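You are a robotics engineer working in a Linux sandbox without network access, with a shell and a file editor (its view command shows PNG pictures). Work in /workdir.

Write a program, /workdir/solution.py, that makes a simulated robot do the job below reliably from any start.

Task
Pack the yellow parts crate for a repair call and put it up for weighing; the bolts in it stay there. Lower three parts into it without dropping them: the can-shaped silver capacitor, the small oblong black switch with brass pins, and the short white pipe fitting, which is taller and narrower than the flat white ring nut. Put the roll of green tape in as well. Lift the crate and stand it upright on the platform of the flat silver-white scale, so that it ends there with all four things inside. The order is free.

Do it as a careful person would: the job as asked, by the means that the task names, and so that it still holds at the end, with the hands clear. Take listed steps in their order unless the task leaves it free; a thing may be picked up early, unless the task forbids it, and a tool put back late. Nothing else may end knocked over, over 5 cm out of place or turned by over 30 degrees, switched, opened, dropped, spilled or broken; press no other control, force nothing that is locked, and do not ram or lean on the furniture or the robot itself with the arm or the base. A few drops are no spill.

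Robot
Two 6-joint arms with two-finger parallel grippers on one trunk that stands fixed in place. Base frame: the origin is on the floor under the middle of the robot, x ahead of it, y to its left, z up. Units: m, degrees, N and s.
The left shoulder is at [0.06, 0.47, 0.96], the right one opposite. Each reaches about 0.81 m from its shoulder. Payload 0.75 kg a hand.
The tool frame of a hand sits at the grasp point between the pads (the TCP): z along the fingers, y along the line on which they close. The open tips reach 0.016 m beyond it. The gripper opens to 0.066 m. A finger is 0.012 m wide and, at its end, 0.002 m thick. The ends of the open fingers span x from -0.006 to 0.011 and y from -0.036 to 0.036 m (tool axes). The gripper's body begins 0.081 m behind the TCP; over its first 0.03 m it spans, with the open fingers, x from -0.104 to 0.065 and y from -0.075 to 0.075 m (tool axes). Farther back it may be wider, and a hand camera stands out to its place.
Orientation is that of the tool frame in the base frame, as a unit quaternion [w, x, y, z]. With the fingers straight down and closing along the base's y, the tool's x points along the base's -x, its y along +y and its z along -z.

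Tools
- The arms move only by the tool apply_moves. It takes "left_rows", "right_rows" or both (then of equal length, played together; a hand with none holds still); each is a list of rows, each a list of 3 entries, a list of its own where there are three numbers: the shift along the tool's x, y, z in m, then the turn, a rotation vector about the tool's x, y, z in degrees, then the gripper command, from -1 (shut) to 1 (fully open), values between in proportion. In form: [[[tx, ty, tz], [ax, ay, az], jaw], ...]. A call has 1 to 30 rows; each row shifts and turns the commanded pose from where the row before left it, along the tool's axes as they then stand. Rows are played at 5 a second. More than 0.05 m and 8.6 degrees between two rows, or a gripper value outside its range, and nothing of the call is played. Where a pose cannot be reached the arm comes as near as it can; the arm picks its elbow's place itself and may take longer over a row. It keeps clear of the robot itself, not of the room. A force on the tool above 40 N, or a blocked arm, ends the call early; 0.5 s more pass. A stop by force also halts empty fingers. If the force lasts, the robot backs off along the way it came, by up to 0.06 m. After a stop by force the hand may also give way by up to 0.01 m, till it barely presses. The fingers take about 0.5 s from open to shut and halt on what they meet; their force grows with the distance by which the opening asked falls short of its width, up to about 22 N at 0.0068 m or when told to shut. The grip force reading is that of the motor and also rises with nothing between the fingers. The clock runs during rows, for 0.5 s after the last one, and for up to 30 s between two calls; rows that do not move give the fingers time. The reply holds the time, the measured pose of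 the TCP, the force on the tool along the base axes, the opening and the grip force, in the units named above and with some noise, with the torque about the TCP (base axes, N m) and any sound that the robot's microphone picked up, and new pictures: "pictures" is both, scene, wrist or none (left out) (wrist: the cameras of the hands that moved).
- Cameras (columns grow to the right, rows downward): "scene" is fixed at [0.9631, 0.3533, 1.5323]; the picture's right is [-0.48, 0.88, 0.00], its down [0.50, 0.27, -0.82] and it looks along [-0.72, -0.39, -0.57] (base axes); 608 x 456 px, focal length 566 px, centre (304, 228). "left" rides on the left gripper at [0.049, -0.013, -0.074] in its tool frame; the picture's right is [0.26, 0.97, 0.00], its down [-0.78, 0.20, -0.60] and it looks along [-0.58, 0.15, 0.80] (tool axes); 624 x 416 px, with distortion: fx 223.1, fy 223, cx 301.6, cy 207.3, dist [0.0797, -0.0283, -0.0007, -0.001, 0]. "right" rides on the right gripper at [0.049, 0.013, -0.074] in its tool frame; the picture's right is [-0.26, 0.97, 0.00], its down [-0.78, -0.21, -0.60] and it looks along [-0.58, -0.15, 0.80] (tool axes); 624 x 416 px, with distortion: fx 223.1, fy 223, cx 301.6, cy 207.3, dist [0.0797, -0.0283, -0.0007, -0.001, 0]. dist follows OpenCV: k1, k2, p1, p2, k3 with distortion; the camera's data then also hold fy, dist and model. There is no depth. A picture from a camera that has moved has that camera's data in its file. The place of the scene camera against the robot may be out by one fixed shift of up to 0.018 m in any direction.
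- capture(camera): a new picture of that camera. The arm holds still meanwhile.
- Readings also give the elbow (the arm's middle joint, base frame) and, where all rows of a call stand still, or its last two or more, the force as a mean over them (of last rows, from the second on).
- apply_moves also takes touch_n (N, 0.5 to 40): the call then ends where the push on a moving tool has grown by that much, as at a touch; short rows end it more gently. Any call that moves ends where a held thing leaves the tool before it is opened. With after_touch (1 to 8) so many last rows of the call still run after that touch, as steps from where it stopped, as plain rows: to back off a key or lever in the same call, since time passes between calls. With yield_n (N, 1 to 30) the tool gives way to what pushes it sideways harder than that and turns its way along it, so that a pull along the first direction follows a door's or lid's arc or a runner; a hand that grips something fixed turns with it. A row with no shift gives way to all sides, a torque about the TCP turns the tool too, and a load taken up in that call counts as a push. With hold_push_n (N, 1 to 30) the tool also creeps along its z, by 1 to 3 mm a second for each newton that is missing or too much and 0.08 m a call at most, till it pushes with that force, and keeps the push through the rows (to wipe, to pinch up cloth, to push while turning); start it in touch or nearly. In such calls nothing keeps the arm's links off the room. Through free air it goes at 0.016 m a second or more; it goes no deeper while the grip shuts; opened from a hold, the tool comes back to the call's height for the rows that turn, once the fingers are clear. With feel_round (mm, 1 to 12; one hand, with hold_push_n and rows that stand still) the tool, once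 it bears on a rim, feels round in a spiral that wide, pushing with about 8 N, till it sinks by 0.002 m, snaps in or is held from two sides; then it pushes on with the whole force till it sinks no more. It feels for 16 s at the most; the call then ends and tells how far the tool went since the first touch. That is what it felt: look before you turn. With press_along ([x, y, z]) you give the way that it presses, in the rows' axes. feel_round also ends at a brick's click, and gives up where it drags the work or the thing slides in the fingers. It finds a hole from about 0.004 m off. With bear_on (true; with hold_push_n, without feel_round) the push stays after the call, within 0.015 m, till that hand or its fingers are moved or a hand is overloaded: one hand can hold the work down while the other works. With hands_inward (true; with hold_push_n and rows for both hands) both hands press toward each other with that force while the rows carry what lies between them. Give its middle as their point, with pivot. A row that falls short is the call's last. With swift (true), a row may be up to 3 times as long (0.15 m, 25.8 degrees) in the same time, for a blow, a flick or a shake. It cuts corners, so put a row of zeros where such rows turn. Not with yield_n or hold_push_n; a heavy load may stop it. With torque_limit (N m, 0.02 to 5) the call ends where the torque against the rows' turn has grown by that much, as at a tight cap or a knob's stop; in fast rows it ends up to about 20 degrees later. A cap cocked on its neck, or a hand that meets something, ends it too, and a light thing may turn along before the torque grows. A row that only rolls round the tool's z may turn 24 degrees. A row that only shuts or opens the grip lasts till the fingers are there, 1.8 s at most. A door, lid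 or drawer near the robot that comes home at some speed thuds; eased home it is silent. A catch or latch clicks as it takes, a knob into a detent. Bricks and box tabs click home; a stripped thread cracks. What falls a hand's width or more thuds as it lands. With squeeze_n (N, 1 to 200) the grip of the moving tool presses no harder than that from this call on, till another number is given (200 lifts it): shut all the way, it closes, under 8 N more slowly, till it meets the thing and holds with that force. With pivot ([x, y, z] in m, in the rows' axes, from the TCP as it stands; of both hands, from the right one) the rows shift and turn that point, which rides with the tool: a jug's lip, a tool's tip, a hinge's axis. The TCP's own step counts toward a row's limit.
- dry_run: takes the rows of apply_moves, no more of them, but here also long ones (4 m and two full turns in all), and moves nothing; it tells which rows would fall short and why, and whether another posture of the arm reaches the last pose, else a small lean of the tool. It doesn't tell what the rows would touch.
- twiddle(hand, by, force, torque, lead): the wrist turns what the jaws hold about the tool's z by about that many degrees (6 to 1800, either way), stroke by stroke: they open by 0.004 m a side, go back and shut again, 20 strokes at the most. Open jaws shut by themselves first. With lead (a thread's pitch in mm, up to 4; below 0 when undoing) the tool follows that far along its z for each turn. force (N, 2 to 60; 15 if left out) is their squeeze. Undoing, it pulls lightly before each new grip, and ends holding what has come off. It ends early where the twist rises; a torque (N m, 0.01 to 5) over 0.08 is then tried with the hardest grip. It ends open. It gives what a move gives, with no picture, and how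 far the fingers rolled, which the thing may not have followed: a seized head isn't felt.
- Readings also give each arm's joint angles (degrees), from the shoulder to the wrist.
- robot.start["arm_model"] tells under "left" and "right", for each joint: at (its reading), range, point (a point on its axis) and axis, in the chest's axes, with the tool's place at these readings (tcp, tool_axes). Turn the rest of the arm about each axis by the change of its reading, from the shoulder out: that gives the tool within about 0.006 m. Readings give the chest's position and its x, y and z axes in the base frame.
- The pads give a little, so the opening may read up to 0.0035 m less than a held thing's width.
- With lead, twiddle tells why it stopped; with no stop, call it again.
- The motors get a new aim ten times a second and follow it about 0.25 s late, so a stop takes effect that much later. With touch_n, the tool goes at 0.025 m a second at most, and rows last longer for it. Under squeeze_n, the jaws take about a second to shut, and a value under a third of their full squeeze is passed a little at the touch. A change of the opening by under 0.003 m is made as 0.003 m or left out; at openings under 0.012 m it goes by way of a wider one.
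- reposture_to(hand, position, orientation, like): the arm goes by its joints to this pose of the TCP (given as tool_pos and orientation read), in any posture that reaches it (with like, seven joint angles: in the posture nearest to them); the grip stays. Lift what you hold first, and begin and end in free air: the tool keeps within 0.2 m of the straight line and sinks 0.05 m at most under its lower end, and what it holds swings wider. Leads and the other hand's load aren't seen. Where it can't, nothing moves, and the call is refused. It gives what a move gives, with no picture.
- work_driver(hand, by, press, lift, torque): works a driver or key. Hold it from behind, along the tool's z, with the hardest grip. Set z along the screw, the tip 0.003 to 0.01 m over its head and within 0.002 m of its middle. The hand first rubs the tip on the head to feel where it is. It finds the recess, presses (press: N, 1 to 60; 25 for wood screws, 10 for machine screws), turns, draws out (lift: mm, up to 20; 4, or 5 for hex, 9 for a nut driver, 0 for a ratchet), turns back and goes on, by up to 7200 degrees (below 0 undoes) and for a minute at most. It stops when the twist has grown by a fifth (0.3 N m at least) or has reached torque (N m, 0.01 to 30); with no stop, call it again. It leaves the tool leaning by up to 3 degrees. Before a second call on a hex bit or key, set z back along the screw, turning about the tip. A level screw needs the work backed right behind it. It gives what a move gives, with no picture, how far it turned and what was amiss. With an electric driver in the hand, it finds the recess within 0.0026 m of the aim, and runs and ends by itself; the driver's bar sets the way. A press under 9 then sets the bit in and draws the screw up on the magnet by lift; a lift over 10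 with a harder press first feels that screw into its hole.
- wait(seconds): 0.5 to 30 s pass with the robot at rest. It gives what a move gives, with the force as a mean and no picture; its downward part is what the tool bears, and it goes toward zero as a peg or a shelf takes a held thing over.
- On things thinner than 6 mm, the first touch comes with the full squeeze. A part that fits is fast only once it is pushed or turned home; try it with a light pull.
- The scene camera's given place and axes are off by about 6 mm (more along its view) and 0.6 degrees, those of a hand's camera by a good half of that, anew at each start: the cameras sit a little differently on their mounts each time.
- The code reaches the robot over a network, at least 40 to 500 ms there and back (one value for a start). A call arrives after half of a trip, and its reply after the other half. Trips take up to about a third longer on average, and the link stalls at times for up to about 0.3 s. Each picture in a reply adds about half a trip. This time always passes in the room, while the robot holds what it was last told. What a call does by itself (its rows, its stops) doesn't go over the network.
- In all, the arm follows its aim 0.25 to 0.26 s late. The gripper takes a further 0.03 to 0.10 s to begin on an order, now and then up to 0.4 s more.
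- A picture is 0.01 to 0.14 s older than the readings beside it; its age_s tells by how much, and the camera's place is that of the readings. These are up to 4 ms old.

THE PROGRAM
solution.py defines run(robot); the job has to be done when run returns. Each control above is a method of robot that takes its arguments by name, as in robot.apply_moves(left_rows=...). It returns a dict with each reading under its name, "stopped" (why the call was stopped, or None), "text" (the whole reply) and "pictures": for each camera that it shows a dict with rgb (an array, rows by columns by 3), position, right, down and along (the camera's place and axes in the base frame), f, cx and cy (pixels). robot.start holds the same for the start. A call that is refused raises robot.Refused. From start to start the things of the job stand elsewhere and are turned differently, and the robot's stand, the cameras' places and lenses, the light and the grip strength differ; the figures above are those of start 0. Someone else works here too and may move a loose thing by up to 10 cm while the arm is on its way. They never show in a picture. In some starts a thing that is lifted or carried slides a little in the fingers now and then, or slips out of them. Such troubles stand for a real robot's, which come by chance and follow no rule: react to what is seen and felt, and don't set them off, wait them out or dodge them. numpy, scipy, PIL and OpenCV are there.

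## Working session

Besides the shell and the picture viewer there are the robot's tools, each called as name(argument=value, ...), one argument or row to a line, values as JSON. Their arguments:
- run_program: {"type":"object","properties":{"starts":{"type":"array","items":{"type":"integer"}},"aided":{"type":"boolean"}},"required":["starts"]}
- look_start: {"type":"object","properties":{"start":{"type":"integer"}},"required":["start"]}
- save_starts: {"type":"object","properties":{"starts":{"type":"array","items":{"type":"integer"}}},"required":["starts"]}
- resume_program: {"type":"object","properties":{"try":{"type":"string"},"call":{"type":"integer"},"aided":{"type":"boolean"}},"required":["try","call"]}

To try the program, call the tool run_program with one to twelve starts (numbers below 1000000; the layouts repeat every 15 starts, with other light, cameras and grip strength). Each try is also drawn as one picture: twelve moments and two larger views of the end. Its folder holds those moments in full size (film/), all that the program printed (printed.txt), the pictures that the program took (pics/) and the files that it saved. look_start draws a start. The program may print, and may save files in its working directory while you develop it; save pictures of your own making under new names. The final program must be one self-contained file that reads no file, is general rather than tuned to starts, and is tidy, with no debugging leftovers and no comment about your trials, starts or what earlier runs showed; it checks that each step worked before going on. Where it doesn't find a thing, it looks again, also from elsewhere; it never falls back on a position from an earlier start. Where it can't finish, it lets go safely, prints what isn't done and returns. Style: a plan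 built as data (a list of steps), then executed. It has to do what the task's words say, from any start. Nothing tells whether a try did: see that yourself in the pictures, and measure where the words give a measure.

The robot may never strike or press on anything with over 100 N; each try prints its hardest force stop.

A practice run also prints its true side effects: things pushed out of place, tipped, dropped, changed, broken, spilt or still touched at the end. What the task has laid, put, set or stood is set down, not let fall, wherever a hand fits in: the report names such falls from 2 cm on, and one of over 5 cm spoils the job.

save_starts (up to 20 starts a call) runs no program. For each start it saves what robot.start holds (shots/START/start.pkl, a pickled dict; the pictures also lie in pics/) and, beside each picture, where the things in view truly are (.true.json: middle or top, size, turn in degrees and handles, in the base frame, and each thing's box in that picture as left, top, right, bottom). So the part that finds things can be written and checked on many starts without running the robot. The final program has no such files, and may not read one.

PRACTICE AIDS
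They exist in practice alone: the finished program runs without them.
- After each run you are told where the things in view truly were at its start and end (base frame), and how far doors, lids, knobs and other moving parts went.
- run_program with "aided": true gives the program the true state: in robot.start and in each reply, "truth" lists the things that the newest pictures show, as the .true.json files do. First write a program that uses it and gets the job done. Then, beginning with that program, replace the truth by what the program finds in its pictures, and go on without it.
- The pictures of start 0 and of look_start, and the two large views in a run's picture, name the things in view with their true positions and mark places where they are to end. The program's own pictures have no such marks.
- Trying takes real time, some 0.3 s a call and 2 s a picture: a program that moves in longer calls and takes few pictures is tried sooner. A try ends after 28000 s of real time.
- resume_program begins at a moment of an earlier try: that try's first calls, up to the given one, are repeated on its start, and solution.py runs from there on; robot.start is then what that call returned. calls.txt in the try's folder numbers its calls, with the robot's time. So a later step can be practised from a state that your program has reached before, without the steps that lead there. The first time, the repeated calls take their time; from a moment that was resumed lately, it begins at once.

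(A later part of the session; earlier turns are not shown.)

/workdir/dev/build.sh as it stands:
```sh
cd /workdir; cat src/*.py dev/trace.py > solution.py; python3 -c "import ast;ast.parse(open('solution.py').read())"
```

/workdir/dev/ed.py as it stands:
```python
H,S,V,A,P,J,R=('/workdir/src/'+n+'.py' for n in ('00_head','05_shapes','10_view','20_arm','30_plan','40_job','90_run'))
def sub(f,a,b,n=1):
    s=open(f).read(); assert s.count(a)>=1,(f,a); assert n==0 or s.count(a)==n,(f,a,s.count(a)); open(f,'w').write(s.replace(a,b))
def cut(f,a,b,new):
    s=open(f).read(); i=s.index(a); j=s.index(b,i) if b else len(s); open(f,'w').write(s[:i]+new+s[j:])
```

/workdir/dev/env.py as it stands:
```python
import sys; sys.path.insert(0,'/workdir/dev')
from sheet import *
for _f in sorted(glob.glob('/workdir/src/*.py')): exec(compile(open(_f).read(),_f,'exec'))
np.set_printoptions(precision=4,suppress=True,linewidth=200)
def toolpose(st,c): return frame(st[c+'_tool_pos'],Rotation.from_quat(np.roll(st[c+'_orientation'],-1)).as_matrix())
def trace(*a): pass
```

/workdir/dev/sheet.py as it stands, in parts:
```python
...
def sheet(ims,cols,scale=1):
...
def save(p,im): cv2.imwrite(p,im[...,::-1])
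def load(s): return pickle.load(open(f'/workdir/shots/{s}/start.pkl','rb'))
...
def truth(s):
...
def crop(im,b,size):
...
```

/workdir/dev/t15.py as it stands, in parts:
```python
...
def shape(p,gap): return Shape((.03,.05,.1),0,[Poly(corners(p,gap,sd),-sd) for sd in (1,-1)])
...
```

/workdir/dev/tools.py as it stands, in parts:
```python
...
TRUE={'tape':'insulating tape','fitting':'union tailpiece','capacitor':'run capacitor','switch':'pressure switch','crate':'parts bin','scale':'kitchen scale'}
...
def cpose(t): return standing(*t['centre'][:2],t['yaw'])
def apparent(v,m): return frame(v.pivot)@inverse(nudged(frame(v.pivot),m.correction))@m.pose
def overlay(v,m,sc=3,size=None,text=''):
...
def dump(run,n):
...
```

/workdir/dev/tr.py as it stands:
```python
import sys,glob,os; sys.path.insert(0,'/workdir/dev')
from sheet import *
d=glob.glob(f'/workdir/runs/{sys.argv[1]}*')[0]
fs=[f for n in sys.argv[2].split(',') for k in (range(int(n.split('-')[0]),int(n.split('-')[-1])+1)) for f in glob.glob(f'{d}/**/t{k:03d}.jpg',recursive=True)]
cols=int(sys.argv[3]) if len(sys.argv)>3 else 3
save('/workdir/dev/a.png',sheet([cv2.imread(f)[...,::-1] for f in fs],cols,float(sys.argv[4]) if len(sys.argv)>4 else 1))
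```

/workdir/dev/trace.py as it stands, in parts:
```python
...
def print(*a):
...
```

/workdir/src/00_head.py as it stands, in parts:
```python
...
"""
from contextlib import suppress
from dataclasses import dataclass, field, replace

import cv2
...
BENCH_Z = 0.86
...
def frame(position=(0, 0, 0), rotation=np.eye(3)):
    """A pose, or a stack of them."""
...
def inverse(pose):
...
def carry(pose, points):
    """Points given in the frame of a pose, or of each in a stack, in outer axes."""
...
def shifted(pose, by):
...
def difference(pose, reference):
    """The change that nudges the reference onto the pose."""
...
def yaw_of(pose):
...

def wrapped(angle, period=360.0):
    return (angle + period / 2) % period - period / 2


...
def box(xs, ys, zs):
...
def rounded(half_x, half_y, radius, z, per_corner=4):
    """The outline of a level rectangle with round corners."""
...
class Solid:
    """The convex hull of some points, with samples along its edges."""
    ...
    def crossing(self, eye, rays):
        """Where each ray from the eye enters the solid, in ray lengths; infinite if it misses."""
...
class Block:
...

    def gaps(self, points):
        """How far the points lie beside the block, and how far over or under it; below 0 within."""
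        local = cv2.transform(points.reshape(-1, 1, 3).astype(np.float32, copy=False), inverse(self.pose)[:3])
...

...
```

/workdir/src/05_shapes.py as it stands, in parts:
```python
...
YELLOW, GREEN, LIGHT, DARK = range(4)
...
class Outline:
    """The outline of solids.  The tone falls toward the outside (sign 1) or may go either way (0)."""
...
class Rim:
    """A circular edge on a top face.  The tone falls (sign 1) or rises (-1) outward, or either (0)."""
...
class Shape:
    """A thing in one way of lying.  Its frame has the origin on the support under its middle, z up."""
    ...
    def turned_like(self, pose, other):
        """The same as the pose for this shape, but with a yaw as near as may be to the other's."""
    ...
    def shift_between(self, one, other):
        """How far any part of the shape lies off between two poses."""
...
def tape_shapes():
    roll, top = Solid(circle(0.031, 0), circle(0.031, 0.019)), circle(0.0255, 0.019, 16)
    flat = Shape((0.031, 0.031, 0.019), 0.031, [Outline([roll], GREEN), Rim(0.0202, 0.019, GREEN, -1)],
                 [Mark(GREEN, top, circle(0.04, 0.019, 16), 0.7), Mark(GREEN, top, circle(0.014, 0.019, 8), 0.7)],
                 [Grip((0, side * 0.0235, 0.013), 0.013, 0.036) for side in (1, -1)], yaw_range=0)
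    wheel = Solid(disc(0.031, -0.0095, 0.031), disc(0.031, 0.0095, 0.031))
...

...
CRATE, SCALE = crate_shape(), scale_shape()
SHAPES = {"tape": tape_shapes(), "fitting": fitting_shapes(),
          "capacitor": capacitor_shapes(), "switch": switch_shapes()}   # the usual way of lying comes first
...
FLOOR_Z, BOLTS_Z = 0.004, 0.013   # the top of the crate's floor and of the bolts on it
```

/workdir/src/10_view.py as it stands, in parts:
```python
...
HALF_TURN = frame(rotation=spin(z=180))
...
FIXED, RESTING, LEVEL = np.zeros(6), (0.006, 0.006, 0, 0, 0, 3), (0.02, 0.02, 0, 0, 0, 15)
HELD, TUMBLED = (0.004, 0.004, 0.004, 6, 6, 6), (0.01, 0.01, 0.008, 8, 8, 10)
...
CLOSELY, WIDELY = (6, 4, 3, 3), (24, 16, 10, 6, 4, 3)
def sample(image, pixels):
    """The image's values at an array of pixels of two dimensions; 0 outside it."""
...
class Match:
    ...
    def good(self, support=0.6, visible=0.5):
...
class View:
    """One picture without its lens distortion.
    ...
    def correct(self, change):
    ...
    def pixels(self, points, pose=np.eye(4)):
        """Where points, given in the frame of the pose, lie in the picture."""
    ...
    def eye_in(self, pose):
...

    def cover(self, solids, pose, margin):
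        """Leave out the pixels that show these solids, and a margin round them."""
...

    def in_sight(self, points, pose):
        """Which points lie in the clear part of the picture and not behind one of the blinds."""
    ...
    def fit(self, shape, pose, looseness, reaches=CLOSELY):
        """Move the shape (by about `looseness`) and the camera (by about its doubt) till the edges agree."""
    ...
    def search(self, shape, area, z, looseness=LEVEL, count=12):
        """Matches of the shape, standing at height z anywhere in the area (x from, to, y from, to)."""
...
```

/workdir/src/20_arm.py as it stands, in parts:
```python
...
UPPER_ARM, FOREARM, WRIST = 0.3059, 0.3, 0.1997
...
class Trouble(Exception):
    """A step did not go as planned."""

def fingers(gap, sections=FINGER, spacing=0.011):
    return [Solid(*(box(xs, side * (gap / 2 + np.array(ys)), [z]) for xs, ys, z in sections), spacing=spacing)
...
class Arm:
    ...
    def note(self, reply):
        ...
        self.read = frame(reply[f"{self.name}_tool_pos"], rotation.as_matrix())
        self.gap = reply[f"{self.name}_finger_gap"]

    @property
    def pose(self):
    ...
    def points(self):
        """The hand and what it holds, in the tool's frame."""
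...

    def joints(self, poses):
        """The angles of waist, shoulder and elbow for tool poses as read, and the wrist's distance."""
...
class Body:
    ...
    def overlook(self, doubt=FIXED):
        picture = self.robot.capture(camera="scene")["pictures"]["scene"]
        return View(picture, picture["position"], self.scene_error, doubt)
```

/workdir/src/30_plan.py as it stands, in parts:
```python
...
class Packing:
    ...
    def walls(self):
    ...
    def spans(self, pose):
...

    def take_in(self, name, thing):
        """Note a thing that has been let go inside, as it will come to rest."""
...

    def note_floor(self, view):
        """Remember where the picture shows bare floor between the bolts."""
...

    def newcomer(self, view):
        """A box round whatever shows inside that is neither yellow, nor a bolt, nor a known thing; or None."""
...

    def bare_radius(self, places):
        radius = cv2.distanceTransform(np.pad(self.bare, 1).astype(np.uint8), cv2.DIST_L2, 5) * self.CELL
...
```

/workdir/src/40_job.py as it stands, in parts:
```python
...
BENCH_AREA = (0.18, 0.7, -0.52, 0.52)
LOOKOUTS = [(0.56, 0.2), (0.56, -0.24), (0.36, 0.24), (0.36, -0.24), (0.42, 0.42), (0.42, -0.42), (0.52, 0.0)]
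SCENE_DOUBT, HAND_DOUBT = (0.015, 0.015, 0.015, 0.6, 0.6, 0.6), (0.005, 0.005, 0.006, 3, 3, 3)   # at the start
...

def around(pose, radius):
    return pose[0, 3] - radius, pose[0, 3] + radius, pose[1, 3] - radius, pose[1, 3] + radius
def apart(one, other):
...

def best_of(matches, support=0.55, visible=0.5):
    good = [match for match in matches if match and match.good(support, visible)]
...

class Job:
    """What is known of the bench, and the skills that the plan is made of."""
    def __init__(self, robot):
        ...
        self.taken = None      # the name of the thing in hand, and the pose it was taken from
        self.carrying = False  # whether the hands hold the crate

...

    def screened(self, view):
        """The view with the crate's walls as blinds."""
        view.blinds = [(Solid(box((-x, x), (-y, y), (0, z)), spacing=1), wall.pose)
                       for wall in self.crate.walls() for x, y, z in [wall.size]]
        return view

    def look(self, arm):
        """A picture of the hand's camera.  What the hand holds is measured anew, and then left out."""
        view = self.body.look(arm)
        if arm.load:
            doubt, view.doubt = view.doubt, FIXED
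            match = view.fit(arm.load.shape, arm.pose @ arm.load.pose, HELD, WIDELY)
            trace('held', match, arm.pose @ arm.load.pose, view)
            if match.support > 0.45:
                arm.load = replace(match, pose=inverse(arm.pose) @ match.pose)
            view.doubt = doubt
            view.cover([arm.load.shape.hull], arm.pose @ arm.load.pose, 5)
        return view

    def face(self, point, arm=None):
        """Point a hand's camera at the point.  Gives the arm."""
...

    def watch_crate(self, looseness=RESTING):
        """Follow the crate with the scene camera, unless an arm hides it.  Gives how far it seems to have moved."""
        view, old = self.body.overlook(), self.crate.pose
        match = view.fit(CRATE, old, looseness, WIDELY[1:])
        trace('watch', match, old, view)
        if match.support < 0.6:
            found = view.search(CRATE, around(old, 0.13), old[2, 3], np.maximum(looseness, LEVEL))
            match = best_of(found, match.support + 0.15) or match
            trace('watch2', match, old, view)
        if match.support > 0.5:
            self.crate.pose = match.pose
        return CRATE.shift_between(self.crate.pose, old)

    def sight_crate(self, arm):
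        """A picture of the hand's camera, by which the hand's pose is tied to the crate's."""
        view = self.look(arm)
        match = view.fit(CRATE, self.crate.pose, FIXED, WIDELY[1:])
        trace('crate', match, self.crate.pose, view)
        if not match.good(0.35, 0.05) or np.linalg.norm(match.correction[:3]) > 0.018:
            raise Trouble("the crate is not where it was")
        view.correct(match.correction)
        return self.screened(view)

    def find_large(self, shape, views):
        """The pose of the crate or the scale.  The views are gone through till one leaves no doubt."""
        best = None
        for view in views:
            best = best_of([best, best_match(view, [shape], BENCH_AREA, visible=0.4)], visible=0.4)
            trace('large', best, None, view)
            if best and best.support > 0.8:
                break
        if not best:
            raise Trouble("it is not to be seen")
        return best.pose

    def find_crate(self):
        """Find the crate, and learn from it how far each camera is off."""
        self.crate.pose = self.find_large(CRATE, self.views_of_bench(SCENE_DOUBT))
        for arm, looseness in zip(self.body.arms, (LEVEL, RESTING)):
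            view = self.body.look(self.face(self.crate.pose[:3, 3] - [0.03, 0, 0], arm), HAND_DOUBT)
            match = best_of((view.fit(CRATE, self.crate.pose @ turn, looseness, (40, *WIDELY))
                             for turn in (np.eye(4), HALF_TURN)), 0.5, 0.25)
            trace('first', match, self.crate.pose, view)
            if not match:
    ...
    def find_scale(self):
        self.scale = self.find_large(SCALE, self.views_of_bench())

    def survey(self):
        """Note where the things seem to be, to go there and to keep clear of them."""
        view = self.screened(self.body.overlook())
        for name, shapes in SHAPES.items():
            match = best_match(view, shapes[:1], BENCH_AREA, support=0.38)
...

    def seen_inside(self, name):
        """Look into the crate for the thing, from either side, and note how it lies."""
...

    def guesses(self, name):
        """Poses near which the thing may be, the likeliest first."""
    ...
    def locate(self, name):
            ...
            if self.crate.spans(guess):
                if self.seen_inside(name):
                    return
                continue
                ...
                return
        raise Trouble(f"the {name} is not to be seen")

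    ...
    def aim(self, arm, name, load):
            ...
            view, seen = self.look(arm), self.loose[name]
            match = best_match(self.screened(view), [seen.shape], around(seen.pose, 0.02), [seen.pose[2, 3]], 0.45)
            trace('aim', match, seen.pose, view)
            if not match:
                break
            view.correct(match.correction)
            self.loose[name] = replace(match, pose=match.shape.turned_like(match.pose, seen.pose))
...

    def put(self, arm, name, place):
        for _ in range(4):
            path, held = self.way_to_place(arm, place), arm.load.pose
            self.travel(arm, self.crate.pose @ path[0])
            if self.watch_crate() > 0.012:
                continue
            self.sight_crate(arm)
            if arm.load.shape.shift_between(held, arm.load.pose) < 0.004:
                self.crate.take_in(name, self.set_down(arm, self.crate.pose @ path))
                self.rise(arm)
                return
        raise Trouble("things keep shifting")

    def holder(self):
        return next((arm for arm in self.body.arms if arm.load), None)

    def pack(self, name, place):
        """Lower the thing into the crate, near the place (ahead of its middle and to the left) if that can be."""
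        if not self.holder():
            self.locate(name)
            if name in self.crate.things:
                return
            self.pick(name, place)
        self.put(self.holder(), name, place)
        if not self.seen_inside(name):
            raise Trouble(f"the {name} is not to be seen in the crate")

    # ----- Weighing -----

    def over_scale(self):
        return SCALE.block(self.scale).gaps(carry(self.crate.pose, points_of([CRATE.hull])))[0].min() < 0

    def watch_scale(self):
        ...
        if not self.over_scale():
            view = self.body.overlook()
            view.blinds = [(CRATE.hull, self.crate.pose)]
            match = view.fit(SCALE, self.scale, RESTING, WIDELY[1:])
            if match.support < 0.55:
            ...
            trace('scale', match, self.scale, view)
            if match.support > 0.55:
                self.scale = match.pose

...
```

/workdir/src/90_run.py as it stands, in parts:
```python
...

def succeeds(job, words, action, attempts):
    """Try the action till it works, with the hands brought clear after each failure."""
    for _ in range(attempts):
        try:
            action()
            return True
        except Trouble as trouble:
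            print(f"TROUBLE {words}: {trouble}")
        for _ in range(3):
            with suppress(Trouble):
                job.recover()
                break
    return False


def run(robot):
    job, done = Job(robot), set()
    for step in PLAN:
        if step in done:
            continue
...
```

```bash
cd /workdir/dev; cp -r ../src ../src_012; cat > e5.py <<'E'
from ed import *
sub(H,"from contextlib import suppress\n","from contextlib import suppress\nfrom copy import copy\n")
sub(S,"""    flat = Shape((0.031, 0.031, 0.019), 0.031, [Outline([roll], GREEN), Rim(0.0202, 0.019, GREEN, -1)],
""","""    flat = Shape((0.031, 0.031, 0.019), 0.031,
                 [Outline([roll], GREEN), Rim(0.031, 0.019, GREEN), Rim(0.0202, 0.019, GREEN, -1)],
""")
# views
sub(V,'''    def in_sight(self, points, pose):''','''    def behind(self, blinds):
        """The same view, with these solids, each with its pose, hiding what lies behind them."""
        view = copy(self)
        view.blinds = self.blinds + blinds
        return view

    def in_sight(self, points, pose):''')
sub(H,'''    def gaps(self, points):
        """How far the points lie beside''','''    def blind(self):
        return Solid(rounded(*self.size[:2], self.radius, 0), rounded(*self.size[:2], self.radius, self.size[2]),
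                     spacing=1), self.pose

    def gaps(self, points):
        """How far the points lie beside''')
# arms
sub(A,'''        self.gap = reply[f"{self.name}_finger_gap"]
''','''        self.gap, self.elbow = reply[f"{self.name}_finger_gap"], np.array(reply[f"{self.name}_elbow"])
''')
sub(A,'''    def joints(self, poses):''','''    def blinds(self):
        """Rough solids for the upper arm, the forearm and the hand."""
        girth, wrist = box(*[(-0.035, 0.035)] * 3), carry(self.pose, (0, 0, -WRIST))
        limbs = [Solid(self.elbow + girth, end + girth, spacing=1) for end in (self.shoulder, wrist)]
        return [*((limb, np.eye(4)) for limb in limbs), (Solid(self.points(), spacing=1), self.pose)]

    def joints(self, poses):''')
sub(A,'''        return View(picture, picture["position"], self.scene_error, doubt)''','''        view = View(picture, picture["position"], self.scene_error, doubt)
        return view.behind([blind for arm in self.arms for blind in arm.blinds()])''')
sub(A,'''def fingers(gap''','''class Lost(Trouble):
    """A thing is not to be seen from anywhere."""


def fingers(gap''')
# packing
cut(P,"    def take_in(self","    def note_floor","")
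cut(P,"    def newcomer(self","    def bare_radius",'''    def recognise(self, view, name):
        """The best match of the thing inside, however it lies, or None."""
        matches = [match for shape in SHAPES[name]
                   for match in view.search(shape, around(self.pose, 0.11), self.pose[2, 3] + BOLTS_Z, TUMBLED, 8)
                   if self.spans(match.pose)]
        matches = sorted(matches, key=lambda match: -match.quality)[:4]
        return best_of(matches + [view.fit(match.shape, match.pose, TUMBLED, WIDELY[1:]) for match in matches], 0.4, 0.35)

''')
s=open(J).read(); i=s.index("def around("); j=s.index("def best_of("); k=s.index("class Job:")
geo,best=s[i:j],s[j:k]; open(J,'w').write(s[:i]+s[k:])
sub(H,"def wrapped(",geo+"def wrapped(")
open(V,'a').write("\n\n"+best.rstrip()+"\n")
# job
sub(J,"LOOKOUTS = [(0.56, 0.2), (0.56, -0.24), (0.36, 0.24), (0.36, -0.24), (0.42, 0.42), (0.42, -0.42), (0.52, 0.0)]","LOOKOUTS = [(0.52, 0.0), (0.56, 0.2), (0.36, 0.24), (0.42, 0.42), (0.56, -0.24), (0.36, -0.24), (0.42, -0.42)]")
cut(J,"    def screened(self","    def face(self",'''    def screened(self, view):
        """The view with the crate's walls as blinds."""
        return view.behind([wall.blind() for wall in self.crate.walls()])

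    def look(self, arm):
        """A picture of the hand's camera.  What the hand holds is measured anew, and then left out."""
        view = self.body.look(arm)
        if arm.load:
            doubt, view.doubt = view.doubt, FIXED
            near, far = (view.fit(arm.load.shape, arm.pose @ arm.load.pose, HELD, reaches) for reaches in (CLOSELY, WIDELY))
            match = far if far.support > near.support + 0.15 else near
            trace('held', match, arm.pose @ arm.load.pose, view)
            if match.support > 0.45:
                arm.load = replace(match, pose=inverse(arm.pose) @ match.pose)
            view.doubt = doubt
            view.cover([arm.load.shape.hull], arm.pose @ arm.load.pose, 5)
        return view

''')
cut(J,"    def watch_crate(self","    def find_large(self",'''    def watch_crate(self, looseness=RESTING):
        """Follow the crate with the scene camera, unless an arm hides it.  Gives how far it seems to have moved."""
        view, old = self.body.overlook(), self.crate.pose
        match = view.fit(CRATE, old, looseness, WIDELY[1:])
        trace('watch', match, old, view)
        if match.support < 0.65:
            found = view.search(CRATE, around(old, 0.13), old[2, 3], np.maximum(looseness, LEVEL))
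            match = best_of(found, match.support + 0.15, 0.3) or match
            trace('watch2', match, old, view)
        if match.good(0.55, 0.25):
            self.crate.pose = match.pose
        return CRATE.shift_between(self.crate.pose, old)

    def sight_crate(self, arm):
        """A picture of the hand's camera, by which the hand's pose is tied to the crate's if its outline shows."""
        view = self.look(arm)
        match = view.fit(CRATE, self.crate.pose, FIXED, WIDELY[1:])
        trace('crate', match, self.crate.pose, view)
        if match.good(0.35, 0.03) and np.linalg.norm(match.correction[:3]) < 0.018:
            view.correct(match.correction)
        elif match.visible > 0.1:
            raise Trouble("the crate is not where it was")
        return self.screened(view)

''')
sub(J,'''            raise Trouble("it is not to be seen")''','''            raise Lost("it is not to be seen")''')
sub(J,'''            match = best_of((view.fit(CRATE, self.crate.pose @ turn, looseness, (40, *WIDELY))
                             for turn in (np.eye(4), HALF_TURN)), 0.5, 0.25)''','''            match = best_of((view.fit(CRATE, self.crate.pose @ frame((0, along, 0)), looseness, (40, *WIDELY))
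                             for along in (0, 0.01, -0.01)), 0.45, 0.25)''')
sub(J,"self.find_large(SCALE, self.views_of_bench())","self.find_large(SCALE, map(self.screened, self.views_of_bench()))")
cut(J,"    def seen_inside(self","    def guesses(self",'''    def seen_inside(self, name, guess):
        """Look into the crate for the thing, from either side, and note how it lies."""
        found = None
        for arm in sorted(self.body.arms, key=lambda arm: -apart(arm.pose, arm.rest)):
            view = self.sight_crate(self.face(np.r_[guess[:2, 3], self.crate.pose[2, 3] + 0.04], arm))
            self.crate.note_floor(view)
            match = self.crate.recognise(view, name)
            trace('inside', match, guess, view, self.crate)
            found = best_of([found, match], 0.4 if name in self.let_go else 0.6, 0.35)
            if found and found.support > 0.6:
                break
        if found:
            self.crate.things[name] = replace(found, pose=inverse(self.crate.pose) @ found.pose)
            print('noted', name, SHAPES[name].index(found.shape), round(tilt_of(found.pose)), self.crate.things[name].pose[:3, 3].round(3))
        return bool(found)

''')
sub(J,"if self.seen_inside(name):\n                    return","if self.seen_inside(name, guess):\n                    return")
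sub(J,'''raise Trouble(f"the {name} is not to be seen")''','''raise Lost(f"the {name} is not to be seen")''')
sub(J,'''        self.carrying = False  # whether''','''        self.let_go = set()    # the names of the things that have been let go in the crate
        self.carrying = False  # whether''')
cut(J,"    def put(self, arm","    # ----- Weighing",'''    def put(self, arm, name, place):
        for _ in range(4):
            path, planned = self.way_to_place(arm, place), arm.load
            self.travel(arm, self.crate.pose @ path[0])
            if self.watch_crate() > 0.012:
                continue
            self.sight_crate(arm)
            if planned.shape.shift_between(planned.pose, arm.load.pose) < 0.007:
                before, now = (carry(path[-1] @ load.pose, load.shape.hull.corners)[:, 2].min() for load in (planned, arm.load))
                self.loose[name] = self.set_down(arm, shifted(self.crate.pose @ path, (0, 0, max(before - now, 0))))
                self.let_go.add(name)
                self.rise(arm)
                return
        raise Trouble("things keep shifting")

    def holder(self):
        return next((arm for arm in self.body.arms if arm.load), None)

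    def pack(self, name, place):
        """Lower the thing into the crate, near the place (ahead of its middle and to the left) if that can be."""
        if not self.holder():
            self.locate(name)
            if name in self.crate.things:
                return
            self.pick(name, place)
        self.put(self.holder(), name, place)
        self.locate(name)
        if name not in self.crate.things:
            raise Trouble(f"the {name} has not stayed in the crate")

''')
sub(J,'''            view = self.body.overlook()
            view.blinds = [(CRATE.hull, self.crate.pose)]
''','''            view = self.screened(self.body.overlook())
''')
sub(J,"            if match.support > 0.55:\n                self.scale = match.pose","            if match.support > 0.55 and match.visible > 0.25:\n                self.scale = match.pose")
cut(R,"def succeeds(","def run(robot)",'''def succeeds(job, words, action, attempts):
    """Try the action till it works, with the hands brought clear after each failure."""
    for _ in range(attempts):
        try:
            action()
            return True
        except Lost as trouble:
            print(f"TROUBLE {words}: {trouble}")
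            break
        except Trouble as trouble:
            print(f"TROUBLE {words}: {trouble}")
        for _ in range(3):
            with suppress(Trouble):
                job.recover()
                break
    return False


''')
E
python3 e5.py && sh build.sh; cd ..; python3 dev/tr.py 012_start2 65,66,69,71,74,75 3
```

```text
(no output)
```

View /workdir/dev/a.png

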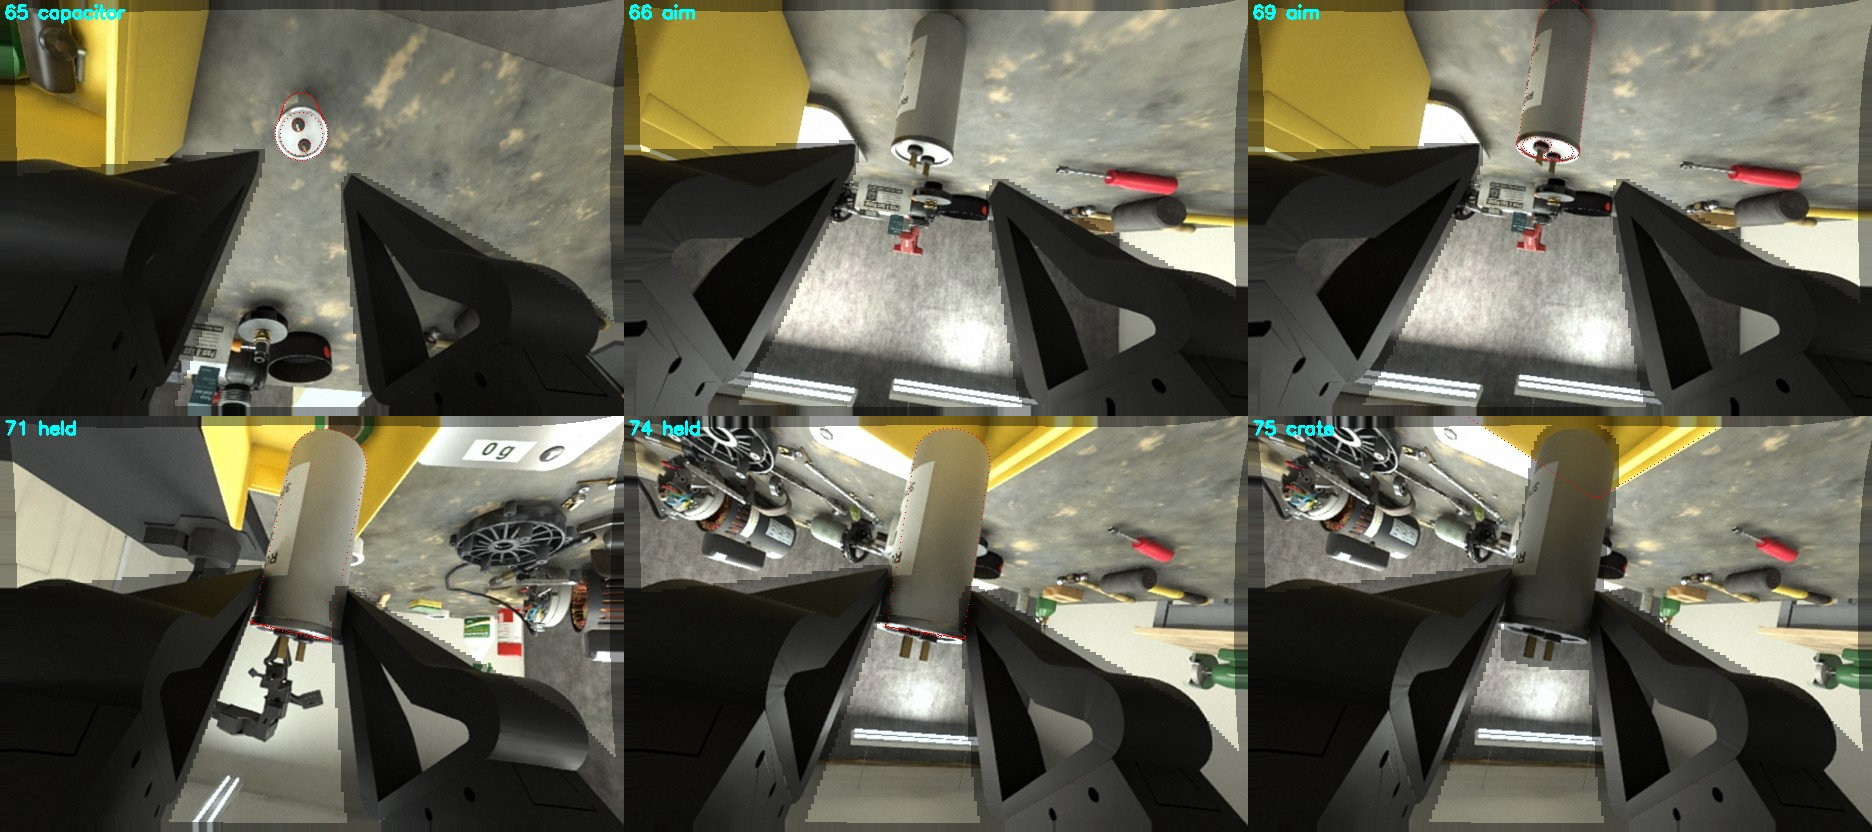

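```bash
cd /workdir/dev; python3 - <<'E'
from ed import *
sub(J,'''            match = best_match(self.screened(view), [seen.shape], around(seen.pose, 0.02), [seen.pose[2, 3]], 0.45)
            trace('aim', match, seen.pose, view)
            if not match:
                break
''','''            view = self.screened(view)
            match = (best_match(view, [seen.shape], around(seen.pose, 0.02), [seen.pose[2, 3]], 0.45)
                     or view.fit(seen.shape, seen.pose, RESTING, WIDELY[2:]))
            trace('aim', match, seen.pose, view)
            if match.support < 0.45 or match.visible < 0.4:
                break
''')
E
sh build.sh; cat > t20.py <<'E'
from tools import *
K=np.array([1e3,1e3,1e3,1,1,1])
class Rb:
    def __init__(s,st): s.start=st
    def capture(s,camera): return s.start
for s in range(int(sys.argv[1]),int(sys.argv[2])):
    st=load(s); tr=truth(s); J=Job(Rb(st))
    v=J.body.overlook(SCENE_DOUBT)
    ms=v.search(CRATE,BENCH_AREA,BENCH_Z); m=best_of(ms,visible=.4); T=cpose(tr['parts bin'])
    fl=v.fit(CRATE,m.pose@HALF_TURN,LEVEL)
    out=f'{s} crate {m.support:.2f}/{m.visible:.2f} yaw {wrapped(yaw_of(m.pose)-yaw_of(T)):.0f} flip {fl.support:.2f}'
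    t=v.fit(CRATE,T,FIXED,(40,*WIDELY)); v.correct(t.correction); J.crate.pose=T
    v=J.screened(J.body.overlook())
    for n,shs in (('scale',[SCALE]),('tape',SHAPES['tape'][:1])):
        m=best_match(v,shs,BENCH_AREA,visible=.4,support=.38)
        out+=f' | {n} '+(f"{m.support:.2f}/{m.visible:.2f} {1000*np.linalg.norm(m.pose[:2,3]-tr[TRUE[n]]['centre'][:2]):.0f}" if m else 'none')
    print(out,flush=True)
E
export OPENBLAS_NUM_THREADS=1; (python3 t20.py 0 30 > o1.txt &  python3 t20.py 30 60 > o2.txt; wait); cat o1.txt o2.txt
```

```text
0 crate 0.94/1.00 yaw 0 flip 0.92 | scale 0.40/1.00 586 | tape 0.97/0.82 1
1 crate 1.00/1.00 yaw -0 flip 0.89 | scale 0.91/1.00 3 | tape 0.98/1.00 4
2 crate 0.93/1.00 yaw 1 flip 0.79 | scale 0.99/1.00 2 | tape 0.96/1.00 1
3 crate 0.90/1.00 yaw 0 flip 0.86 | scale 0.99/1.00 2 | tape 0.92/1.00 1
4 crate 0.99/1.00 yaw 0 flip 0.89 | scale 1.00/1.00 2 | tape 0.99/1.00 1
5 crate 0.96/1.00 yaw -0 flip 0.83 | scale 1.00/1.00 4 | tape 0.95/1.00 3
6 crate 0.97/1.00 yaw 0 flip 0.92 | scale 0.96/1.00 3 | tape 0.98/1.00 0
7 crate 1.00/1.00 yaw -0 flip 0.89 | scale 0.99/1.00 2 | tape 0.96/1.00 3
8 crate 0.89/1.00 yaw -1 flip 0.82 | scale 1.00/0.77 2 | tape 0.97/1.00 3
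9 crate 0.98/1.00 yaw -0 flip 0.91 | scale 0.96/1.00 2 | tape 0.98/1.00 1
10 crate 1.00/1.00 yaw -0 flip 0.88 | scale 0.88/0.70 3 | tape 0.96/0.76 2
11 crate 0.97/1.00 yaw -1 flip 0.92 | scale 0.99/1.00 2 | tape 0.96/1.00 1
12 crate 1.00/1.00 yaw 0 flip 0.89 | scale 0.99/1.00 2 | tape 0.97/1.00 2
13 crate 0.98/1.00 yaw 0 flip 0.92 | scale 0.97/0.99 2 | tape 0.96/0.54 0
14 crate 0.98/1.00 yaw 1 flip 0.87 | scale 0.97/0.81 2 | tape 0.94/0.88 2
15 crate 1.00/1.00 yaw 1 flip 0.90 | scale 0.98/1.00 4 | tape 0.94/1.00 2
16 crate 0.91/1.00 yaw -0 flip 0.83 | scale 1.00/1.00 2 | tape 0.95/1.00 2
17 crate 0.99/1.00 yaw 0 flip 0.93 | scale 0.99/1.00 2 | tape 0.93/1.00 1
18 crate 0.98/1.00 yaw -0 flip 0.88 | scale 0.99/1.00 3 | tape 0.91/1.00 1
19 crate 0.99/1.00 yaw 1 flip 0.91 | scale 0.99/1.00 1 | tape 0.99/1.00 2
20 crate 0.98/1.00 yaw -0 flip 0.87 | scale 0.97/1.00 3 | tape 1.00/1.00 0
21 crate 1.00/1.00 yaw 0 flip 0.89 | scale 0.93/1.00 2 | tape none
22 crate 0.92/1.00 yaw -0 flip 0.86 | scale 0.94/1.00 2 | tape 0.98/1.00 3
23 crate 0.97/1.00 yaw -0 flip 0.92 | scale 1.00/1.00 1 | tape 0.93/1.00 2
24 crate 0.97/1.00 yaw 0 flip 0.88 | scale 0.99/1.00 3 | tape 0.98/1.00 0
25 crate 0.98/1.00 yaw -0 flip 0.92 | scale 0.99/1.00 2 | tape 0.99/1.00 2
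26 crate 0.96/1.00 yaw 0 flip 0.92 | scale 0.93/1.00 2 | tape 0.98/1.00 1
27 crate 1.00/1.00 yaw 1 flip 0.91 | scale 1.00/1.00 1 | tape 0.96/1.00 2
28 crate 0.87/1.00 yaw -1 flip 0.77 | scale 0.98/1.00 0 | tape 0.94/1.00 1
29 crate 0.97/1.00 yaw -0 flip 0.92 | scale 0.98/1.00 3 | tape 0.95/1.00 2
30 crate 0.98/1.00 yaw 0 flip 0.92 | scale 0.96/1.00 2 | tape 0.97/1.00 1
31 crate 0.99/1.00 yaw 0 flip 0.89 | scale 1.00/1.00 1 | tape 0.94/1.00 3
32 crate 0.96/1.00 yaw 1 flip 0.85 | scale 0.99/1.00 2 | tape 0.77/0.56 1
33 crate 0.87/1.00 yaw 0 flip 0.85 | scale 0.96/1.00 2 | tape 0.91/1.00 3
34 crate 0.95/1.00 yaw -0 flip 0.91 | scale 0.99/1.00 2 | tape 0.88/0.84 2
35 crate 0.86/1.00 yaw 1 flip 0.86 | scale 0.96/1.00 2 | tape 0.90/0.98 2
36 crate 0.98/1.00 yaw 0 flip 0.93 | scale 0.90/1.00 2 | tape 1.00/1.00 2
37 crate 0.95/1.00 yaw -0 flip 0.89 | scale 0.94/1.00 2 | tape 0.97/1.00 3
38 crate 0.97/1.00 yaw -0 flip 0.92 | scale 0.99/1.00 2 | tape 0.92/1.00 3
39 crate 0.98/1.00 yaw 1 flip 0.92 | scale 0.96/1.00 2 | tape 0.95/1.00 2
40 crate 0.96/1.00 yaw -1 flip 0.87 | scale 0.98/1.00 2 | tape 1.00/1.00 3
41 crate 0.95/1.00 yaw -0 flip 0.92 | scale 0.98/1.00 3 | tape 0.97/1.00 2
42 crate 0.97/1.00 yaw -0 flip 0.92 | scale 0.98/1.00 2 | tape 0.93/0.96 1
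43 crate 0.93/1.00 yaw 1 flip 0.85 | scale 0.85/1.00 3 | tape 1.00/1.00 1
44 crate 0.95/1.00 yaw 0 flip 0.91 | scale 0.97/1.00 2 | tape 0.91/1.00 1
45 crate 0.98/1.00 yaw 0 flip 0.92 | scale 0.99/0.91 2 | tape 0.93/1.00 1
46 crate 1.00/1.00 yaw -1 flip 0.89 | scale 0.99/1.00 2 | tape 0.96/1.00 1
47 crate 0.98/1.00 yaw 1 flip 0.88 | scale 1.00/1.00 2 | tape 0.94/1.00 0
48 crate 0.82/1.00 yaw 1 flip 0.81 | scale 1.00/1.00 2 | tape 0.91/0.92 0
49 crate 0.97/1.00 yaw -0 flip 0.92 | scale 0.98/1.00 1 | tape 0.92/0.88 0
50 crate 1.00/1.00 yaw -0 flip 0.87 | scale 1.00/1.00 1 | tape 0.93/1.00 1
51 crate 0.99/1.00 yaw 1 flip 0.86 | scale 0.85/1.00 3 | tape 0.99/1.00 1
52 crate 0.97/1.00 yaw -0 flip 0.92 | scale 0.94/1.00 2 | tape 0.93/1.00 5
53 crate 0.96/1.00 yaw -1 flip 0.92 | scale 0.97/1.00 1 | tape 0.91/1.00 3
54 crate 0.97/1.00 yaw 0 flip 0.92 | scale 0.97/1.00 3 | tape 0.96/1.00 2
55 crate 0.99/1.00 yaw -1 flip 0.93 | scale 1.00/1.00 2 | tape 0.99/1.00 3
56 crate 0.96/1.00 yaw 0 flip 0.90 | scale 0.99/1.00 3 | tape 0.97/1.00 2
57 crate 0.99/1.00 yaw -0 flip 0.92 | scale 1.00/1.00 1 | tape 0.92/1.00 2
58 crate 1.00/1.00 yaw -0 flip 0.89 | scale 1.00/1.00 1 | tape 0.97/1.00 1
59 crate 0.99/1.00 yaw 0 flip 0.85 | scale 1.00/1.00 2 | tape 0.98/1.00 1
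```

```bash
cd /workdir/dev; cat > t21.py <<'E'
from tools import *
class Rb:
    def __init__(s,st): s.start=st
    def capture(s,camera): return s.start
def gap(v,P):
    out=[]
    for end in (-1,1):
        pts=box(np.linspace(-.055,.055,23),[end*.116],np.linspace(.075,.119,10))
        y=sample(v.tones,v.pixels(pts,P)[None])[0,:,YELLOW]
        out.append(int(np.sum((y<0.8)&v.in_sight(pts,P))))
    return out
ims=[]
o=''
for s in range(60):
    st=load(s); tr=truth(s); J=Job(Rb(st))
    v=J.body.overlook(SCENE_DOUBT); T=cpose(tr['parts bin'])
    t=v.fit(CRATE,T,LEVEL,(40,*WIDELY)); fl=v.fit(CRATE,t.pose@HALF_TURN,LEVEL)
    o+=f'{s}:{gap(v,apparent(v,t))}{gap(v,apparent(v,fl))}  '
    if s in (0,33,35,48): ims+=[overlay(v,t,2,400),overlay(v,fl,2,400)]
print(o); save('a.png',sheet(ims,4))
for s in (2,5,8,12):
    v0,d0=dump(f'012_start{s}',3)
    for n in (4,5):
        v,d=dump(f'012_start{s}',n)
        print(s,n,[gap(v,apparent(v,v.fit(CRATE,d0['found']@H,LEVEL,(40,*WIDELY)))) for H in (np.eye(4),HALF_TURN)])
E
OPENBLAS_NUM_THREADS=1 python3 t21.py
```

```text
0:[202, 0][0, 202]  1:[0, 0][0, 0]  2:[0, 0][0, 0]  3:[218, 0][0, 218]  4:[0, 0][0, 0]  5:[230, 0][0, 230]  6:[211, 0][0, 211]  7:[0, 0][0, 0]  8:[230, 0][0, 230]  9:[214, 0][0, 214]  10:[0, 0][0, 0]  11:[221, 0][0, 221]  12:[0, 0][0, 0]  13:[223, 0][0, 223]  14:[0, 0][0, 0]  15:[0, 0][0, 0]  16:[230, 0][0, 230]  17:[181, 0][0, 176]  18:[0, 0][0, 0]  19:[6, 0][0, 1]  20:[98, 0][0, 83]  21:[0, 0][0, 0]  22:[0, 0][0, 0]  23:[230, 0][0, 230]  24:[228, 0][0, 228]  25:[197, 0][0, 187]  26:[196, 0][0, 190]  27:[0, 0][0, 0]  28:[0, 0][0, 0]  29:[229, 0][0, 229]  30:[206, 0][0, 205]  31:[0, 0][0, 0]  32:[230, 0][0, 230]  33:[203, 0][0, 202]  34:[227, 0][0, 227]  35:[216, 0][0, 215]  36:[181, 0][0, 181]  37:[154,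 0][0, 154]  38:[229, 0][0, 229]  39:[183, 0][0, 182]  40:[168, 0][0, 152]  41:[215, 0][0, 215]  42:[204, 0][0, 204]  43:[0, 0][0, 0]  44:[193, 0][0, 200]  45:[202, 0][0, 202]  46:[0, 0][0, 0]  47:[0, 0][0, 0]  48:[213, 0][0, 213]  49:[212, 0][0, 212]  50:[0, 0][0, 0]  51:[132, 0][0, 102]  52:[193, 0][0, 191]  53:[222, 0][0, 222]  54:[230, 0][0, 230]  55:[159, 0][0, 152]  56:[228, 0][0, 228]  57:[227, 0][0, 227]  58:[0, 0][0, 0]  59:[136, 0][0, 135]  
2 4 [[185, 0], [0, 186]]
2 5 [[153, 0], [33, 0]]
5 4 [[151, 0], [0, 20]]
5 5 [[111, 0], [156, 0]]
8 4 [[165, 7], [35, 124]]
8 5 [[90, 0], [8, 87]]
12 4 [[125, 1], [22, 84]]
12 5 [[97, 3], [85, 30]]
```

```bash
cd /workdir/dev; python3 - <<'E'
from ed import *
sub(P,'''    def note_floor(self, view):''','''    def orient(self, view):
        """Turn the crate's pose end for end if that tells better which end is yellow up to the top."""
        points = carry(self.pose, box(np.linspace(-0.055, 0.055, 12), (-0.116, 0.116), np.linspace(0.075, 0.119, 5)))
        points = points[view.in_sight(points, np.eye(4))]
        yellow = sample(view.tones, view.pixels(points)[None])[0, :, YELLOW] > 0.8

        def misses(pose):
            eye = view.eye_in(pose)
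            rays = carry(inverse(pose), points) - eye
            return np.sum(yellow != np.isfinite(np.min([solid.crossing(eye, rays) for solid in CRATE.edges[0].solids], 0)))

        self.pose = min((self.pose, self.pose @ HALF_TURN), key=misses)

    def note_floor(self, view):''')
cut(J,"    def find_large(self","        for arm, looseness in zip",'''    def find_large(self, shape, views):
        """The pose of the crate or the scale and the view that shows it best.  It ends at one that leaves no doubt."""
        found = []
        for view in views:
            match = best_match(view, [shape], BENCH_AREA, visible=0.4)
            trace('large', match, None, view)
            if match:
                found.append((match, view))
                if match.support > 0.8:
                    break
        if not found:
            raise Lost("it is not to be seen")
        match, view = max(found, key=lambda sighting: sighting[0].support)
        return match.pose, view

    def find_crate(self):
        """Find the crate, and learn from it how far each camera is off."""
        self.crate.pose, view = self.find_large(CRATE, self.views_of_bench(SCENE_DOUBT))
        self.crate.orient(view)
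''')
sub(J,"self.scale = self.find_large(SCALE,","self.scale, _ = self.find_large(SCALE,")
sub(J,'''            self.crate.pose = match.pose
        return CRATE.shift_between''','''            self.crate.pose = CRATE.turned_like(match.pose, old)
        return CRATE.shift_between''')
E
sh build.sh; cat > t22.py <<'E'
from tools import *
class Rb:
    def __init__(s,st): s.start=st
    def capture(s,camera): return s.start
o=''
for s in range(60):
    st=load(s); tr=truth(s); J=Job(Rb(st))
    v=J.body.overlook(SCENE_DOUBT); T=cpose(tr['parts bin'])
    t=v.fit(CRATE,T,LEVEL,(40,*WIDELY)); fl=v.fit(CRATE,t.pose@HALF_TURN,LEVEL)
    for m in (t,fl):
        J.crate.pose=m.pose; J.crate.orient(v)
        if abs(wrapped(yaw_of(J.crate.pose)-yaw_of(T)))>10: print('wrong',s)
    if s==0:
        t=v.fit(CRATE,T,FIXED,(40,*WIDELY)); v.correct(t.correction); J.crate.pose=T
        v=J.screened(J.body.overlook()); m=v.fit(SCALE,cpose(tr['kitchen scale']),LEVEL); print(m.support,m.visible,m.marked)
        save('a.png',np.hstack([overlay(v,m,4,500),cv2.resize(crop(v.rgb.clip(0,255).astype(np.uint8),box_(s),125),(500,500),interpolation=cv2.INTER_CUBIC)])) if 0 else save('a.png',overlay(v,m,4,600))
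E
OPENBLAS_NUM_THREADS=1 python3 t22.py
```

```text
0.8888888888888888 0.8933823529411765 False
wrong 19
wrong 26
wrong 36
```

```bash
cd /workdir/dev; cat > t22.py <<'E'
from tools import *
class Rb:
    def __init__(s,st): s.start=st
    def capture(s,camera): return s.start
ims=[]
for s in (19,26,36):
    st=load(s); tr=truth(s); J=Job(Rb(st))
    view=v=J.body.overlook(SCENE_DOUBT); T=cpose(tr['parts bin'])
    t=v.fit(CRATE,T,LEVEL,(40,*WIDELY)); fl=v.fit(CRATE,t.pose@HALF_TURN,LEVEL)
    P=t.pose
    points = carry(P, box(np.linspace(-0.055, 0.055, 12), (-0.116, 0.116), np.linspace(0.075, 0.119, 5)))
    points = points[view.in_sight(points, np.eye(4))]
    yellow = sample(view.tones, view.pixels(points)[None])[0, :, YELLOW] > 0.8
    def misses(pose):
        eye = view.eye_in(pose)
        rays = carry(inverse(pose), points) - eye
        hit=np.isfinite(np.min([solid.crossing(eye, rays) for solid in CRATE.edges[0].solids], 0))
        return np.sum(yellow&~hit),np.sum(~yellow&hit)
    print(s,len(points),yellow.sum(),misses(P),misses(P@HALF_TURN),(t.correction*1000).round(1)[:3], difference(t.pose,T))
    ims.append(overlay(v,t,3,600))
s=0;st=load(s); tr=truth(s); J=Job(Rb(st))
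v=J.body.overlook(SCENE_DOUBT); T=cpose(tr['parts bin'])
t=v.fit(CRATE,T,FIXED,(40,*WIDELY)); v.correct(t.correction); J.crate.pose=T
v=J.screened(J.body.overlook()); m=v.fit(SCALE,cpose(tr['kitchen scale']),LEVEL); ims.append(overlay(v,m,3,600))
save('a.png',sheet(ims,4,.8))
E
OPENBLAS_NUM_THREADS=1 python3 t22.py
```

```text
19 120 108 (np.int64(45), np.int64(12)) (np.int64(39), np.int64(0)) [3.6 1.5 9.5] [-0.0064 -0.0026  0.      0.      0.      0.8896]
26 120 83 (np.int64(32), np.int64(19)) (np.int64(0), np.int64(37)) [ 1.6 -6.2 -2.7] [-0.0028  0.011   0.      0.      0.      0.5113]
36 120 27 (np.int64(20), np.int64(63)) (np.int64(0), np.int64(62)) [-1.4 -4.   8.2] [0.0025 0.007  0.     0.     0.     0.0647]
```

View /workdir/dev/a.png

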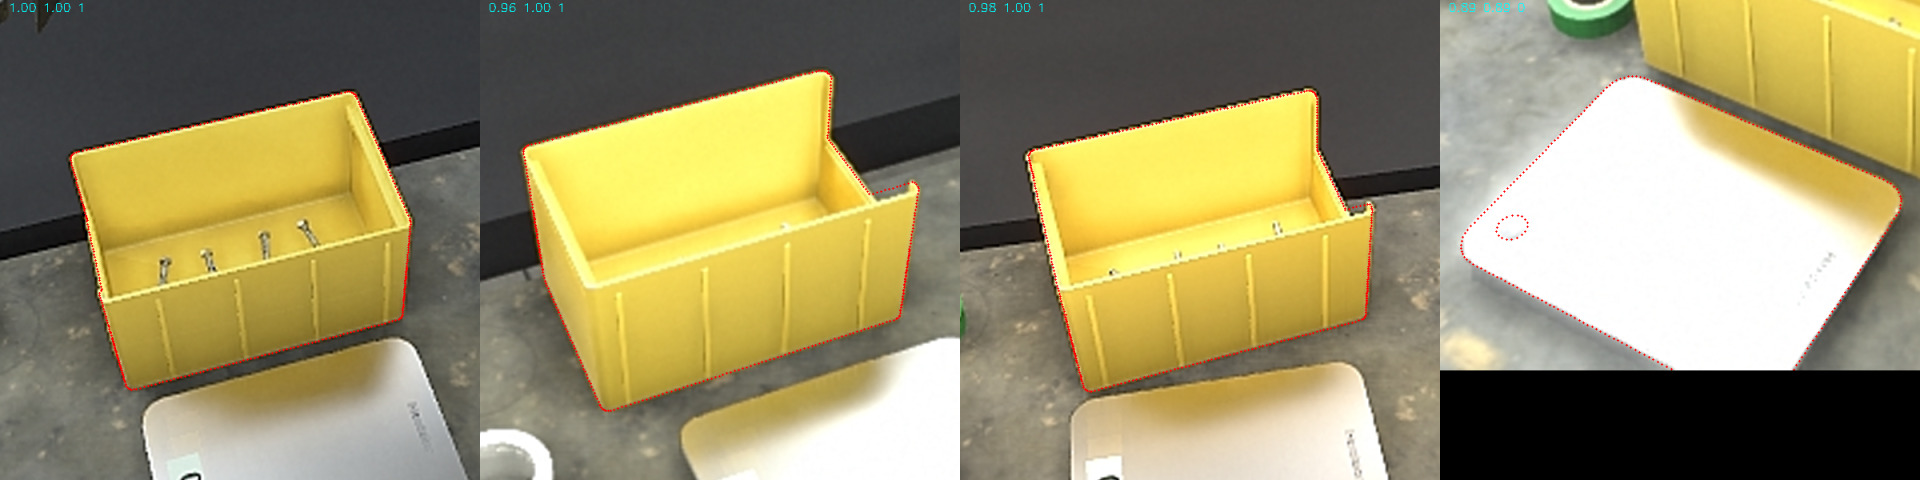

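```bash
cd /workdir/dev; python3 - <<'E'
from ed import *
cut(V,"    def cover(self","    def behind(",'''    def silhouette(self, solids, pose):
        """Roughly the pixels that show these solids."""
        height, width = self.clear.shape
        coarse = np.dstack(np.meshgrid(np.arange(1, width, 3), np.arange(1, height, 3)))
        rays = self.rays(coarse).reshape(-1, 3) @ pose[:3, :3]
        hit = np.any([np.isfinite(solid.crossing(self.eye_in(pose), rays)) for solid in solids], 0)
        return cv2.resize(hit.reshape(coarse.shape[:2]).astype(np.uint8), (width, height), interpolation=cv2.INTER_NEAREST)

    def cover(self, solids, pose, margin):
        """Leave out the pixels that show these solids, and a margin round them."""
        self.clear[cv2.dilate(self.silhouette(solids, pose), np.ones((2 * margin + 1,) * 2, np.uint8)) > 0] = 0

''')
cut(P,"    def orient(self","    def note_floor",'''    def orient(self, view):
        """Turn the crate's pose end for end if its silhouette then agrees better with what is yellow."""
        yellow = view.tones[..., YELLOW] > 0.8
        self.pose = min((self.pose, self.pose @ HALF_TURN),
                        key=lambda pose: np.sum(view.clear * (view.silhouette(CRATE.edges[0].solids, pose) != yellow)))

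''')
sub(J,"        return match.pose, view\n","        view.correct(match.correction)\n        return match.pose, view\n")
E
sh build.sh; cat > t22.py <<'E'
from tools import *
class Rb:
    def __init__(s,st): s.start=st
    def capture(s,camera): return s.start
o=''
for s in range(60):
    st=load(s); tr=truth(s); T=cpose(tr['parts bin'])
    for H in (np.eye(4),HALF_TURN):
        J=Job(Rb(st)); v=J.body.overlook(SCENE_DOUBT)
        t=v.fit(CRATE,T,LEVEL,(40,*WIDELY)); m=v.fit(CRATE,t.pose@H,LEVEL); v.correct(m.correction)
        y=v.tones[...,YELLOW]>.8
        a,b=[np.sum(v.silhouette(CRATE.edges[0].solids,p)!=y) for p in (m.pose@H,m.pose@H@HALF_TURN)]
        o+=f' {b-a}'
    o+=','
print(o)
E
OPENBLAS_NUM_THREADS=1 python3 t22.py
```

```text
 847 864, 793 793, 338 338, 787 812, 806 797, 1260 1309, 642 617, 984 982, 1007 1007, 814 692, 1040 1040, 1031 1022, 720 693, 871 887, 1255 1250, 313 313, 1198 1196, 298 268, 286 279, 358 275, 341 248, 1151 1160, 381 349, 923 914, 1107 1091, 446 428, 528 528, 432 450, 1413 1371, 811 793, 530 512, 544 544, 1098 1062, 916 901, 1469 1469, 1166 1164, 254 267, 338 338, 770 773, 353 353, 344 313, 1026 1019, 403 412, 615 615, 386 403, 650 641, 567 576, 493 493, 1059 1059, 893 875, 1078 1078, 384 305, 539 530, 671 671, 896 853, 134 114, 1083 1097, 923 958, 1240 1264, 298 254,
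```

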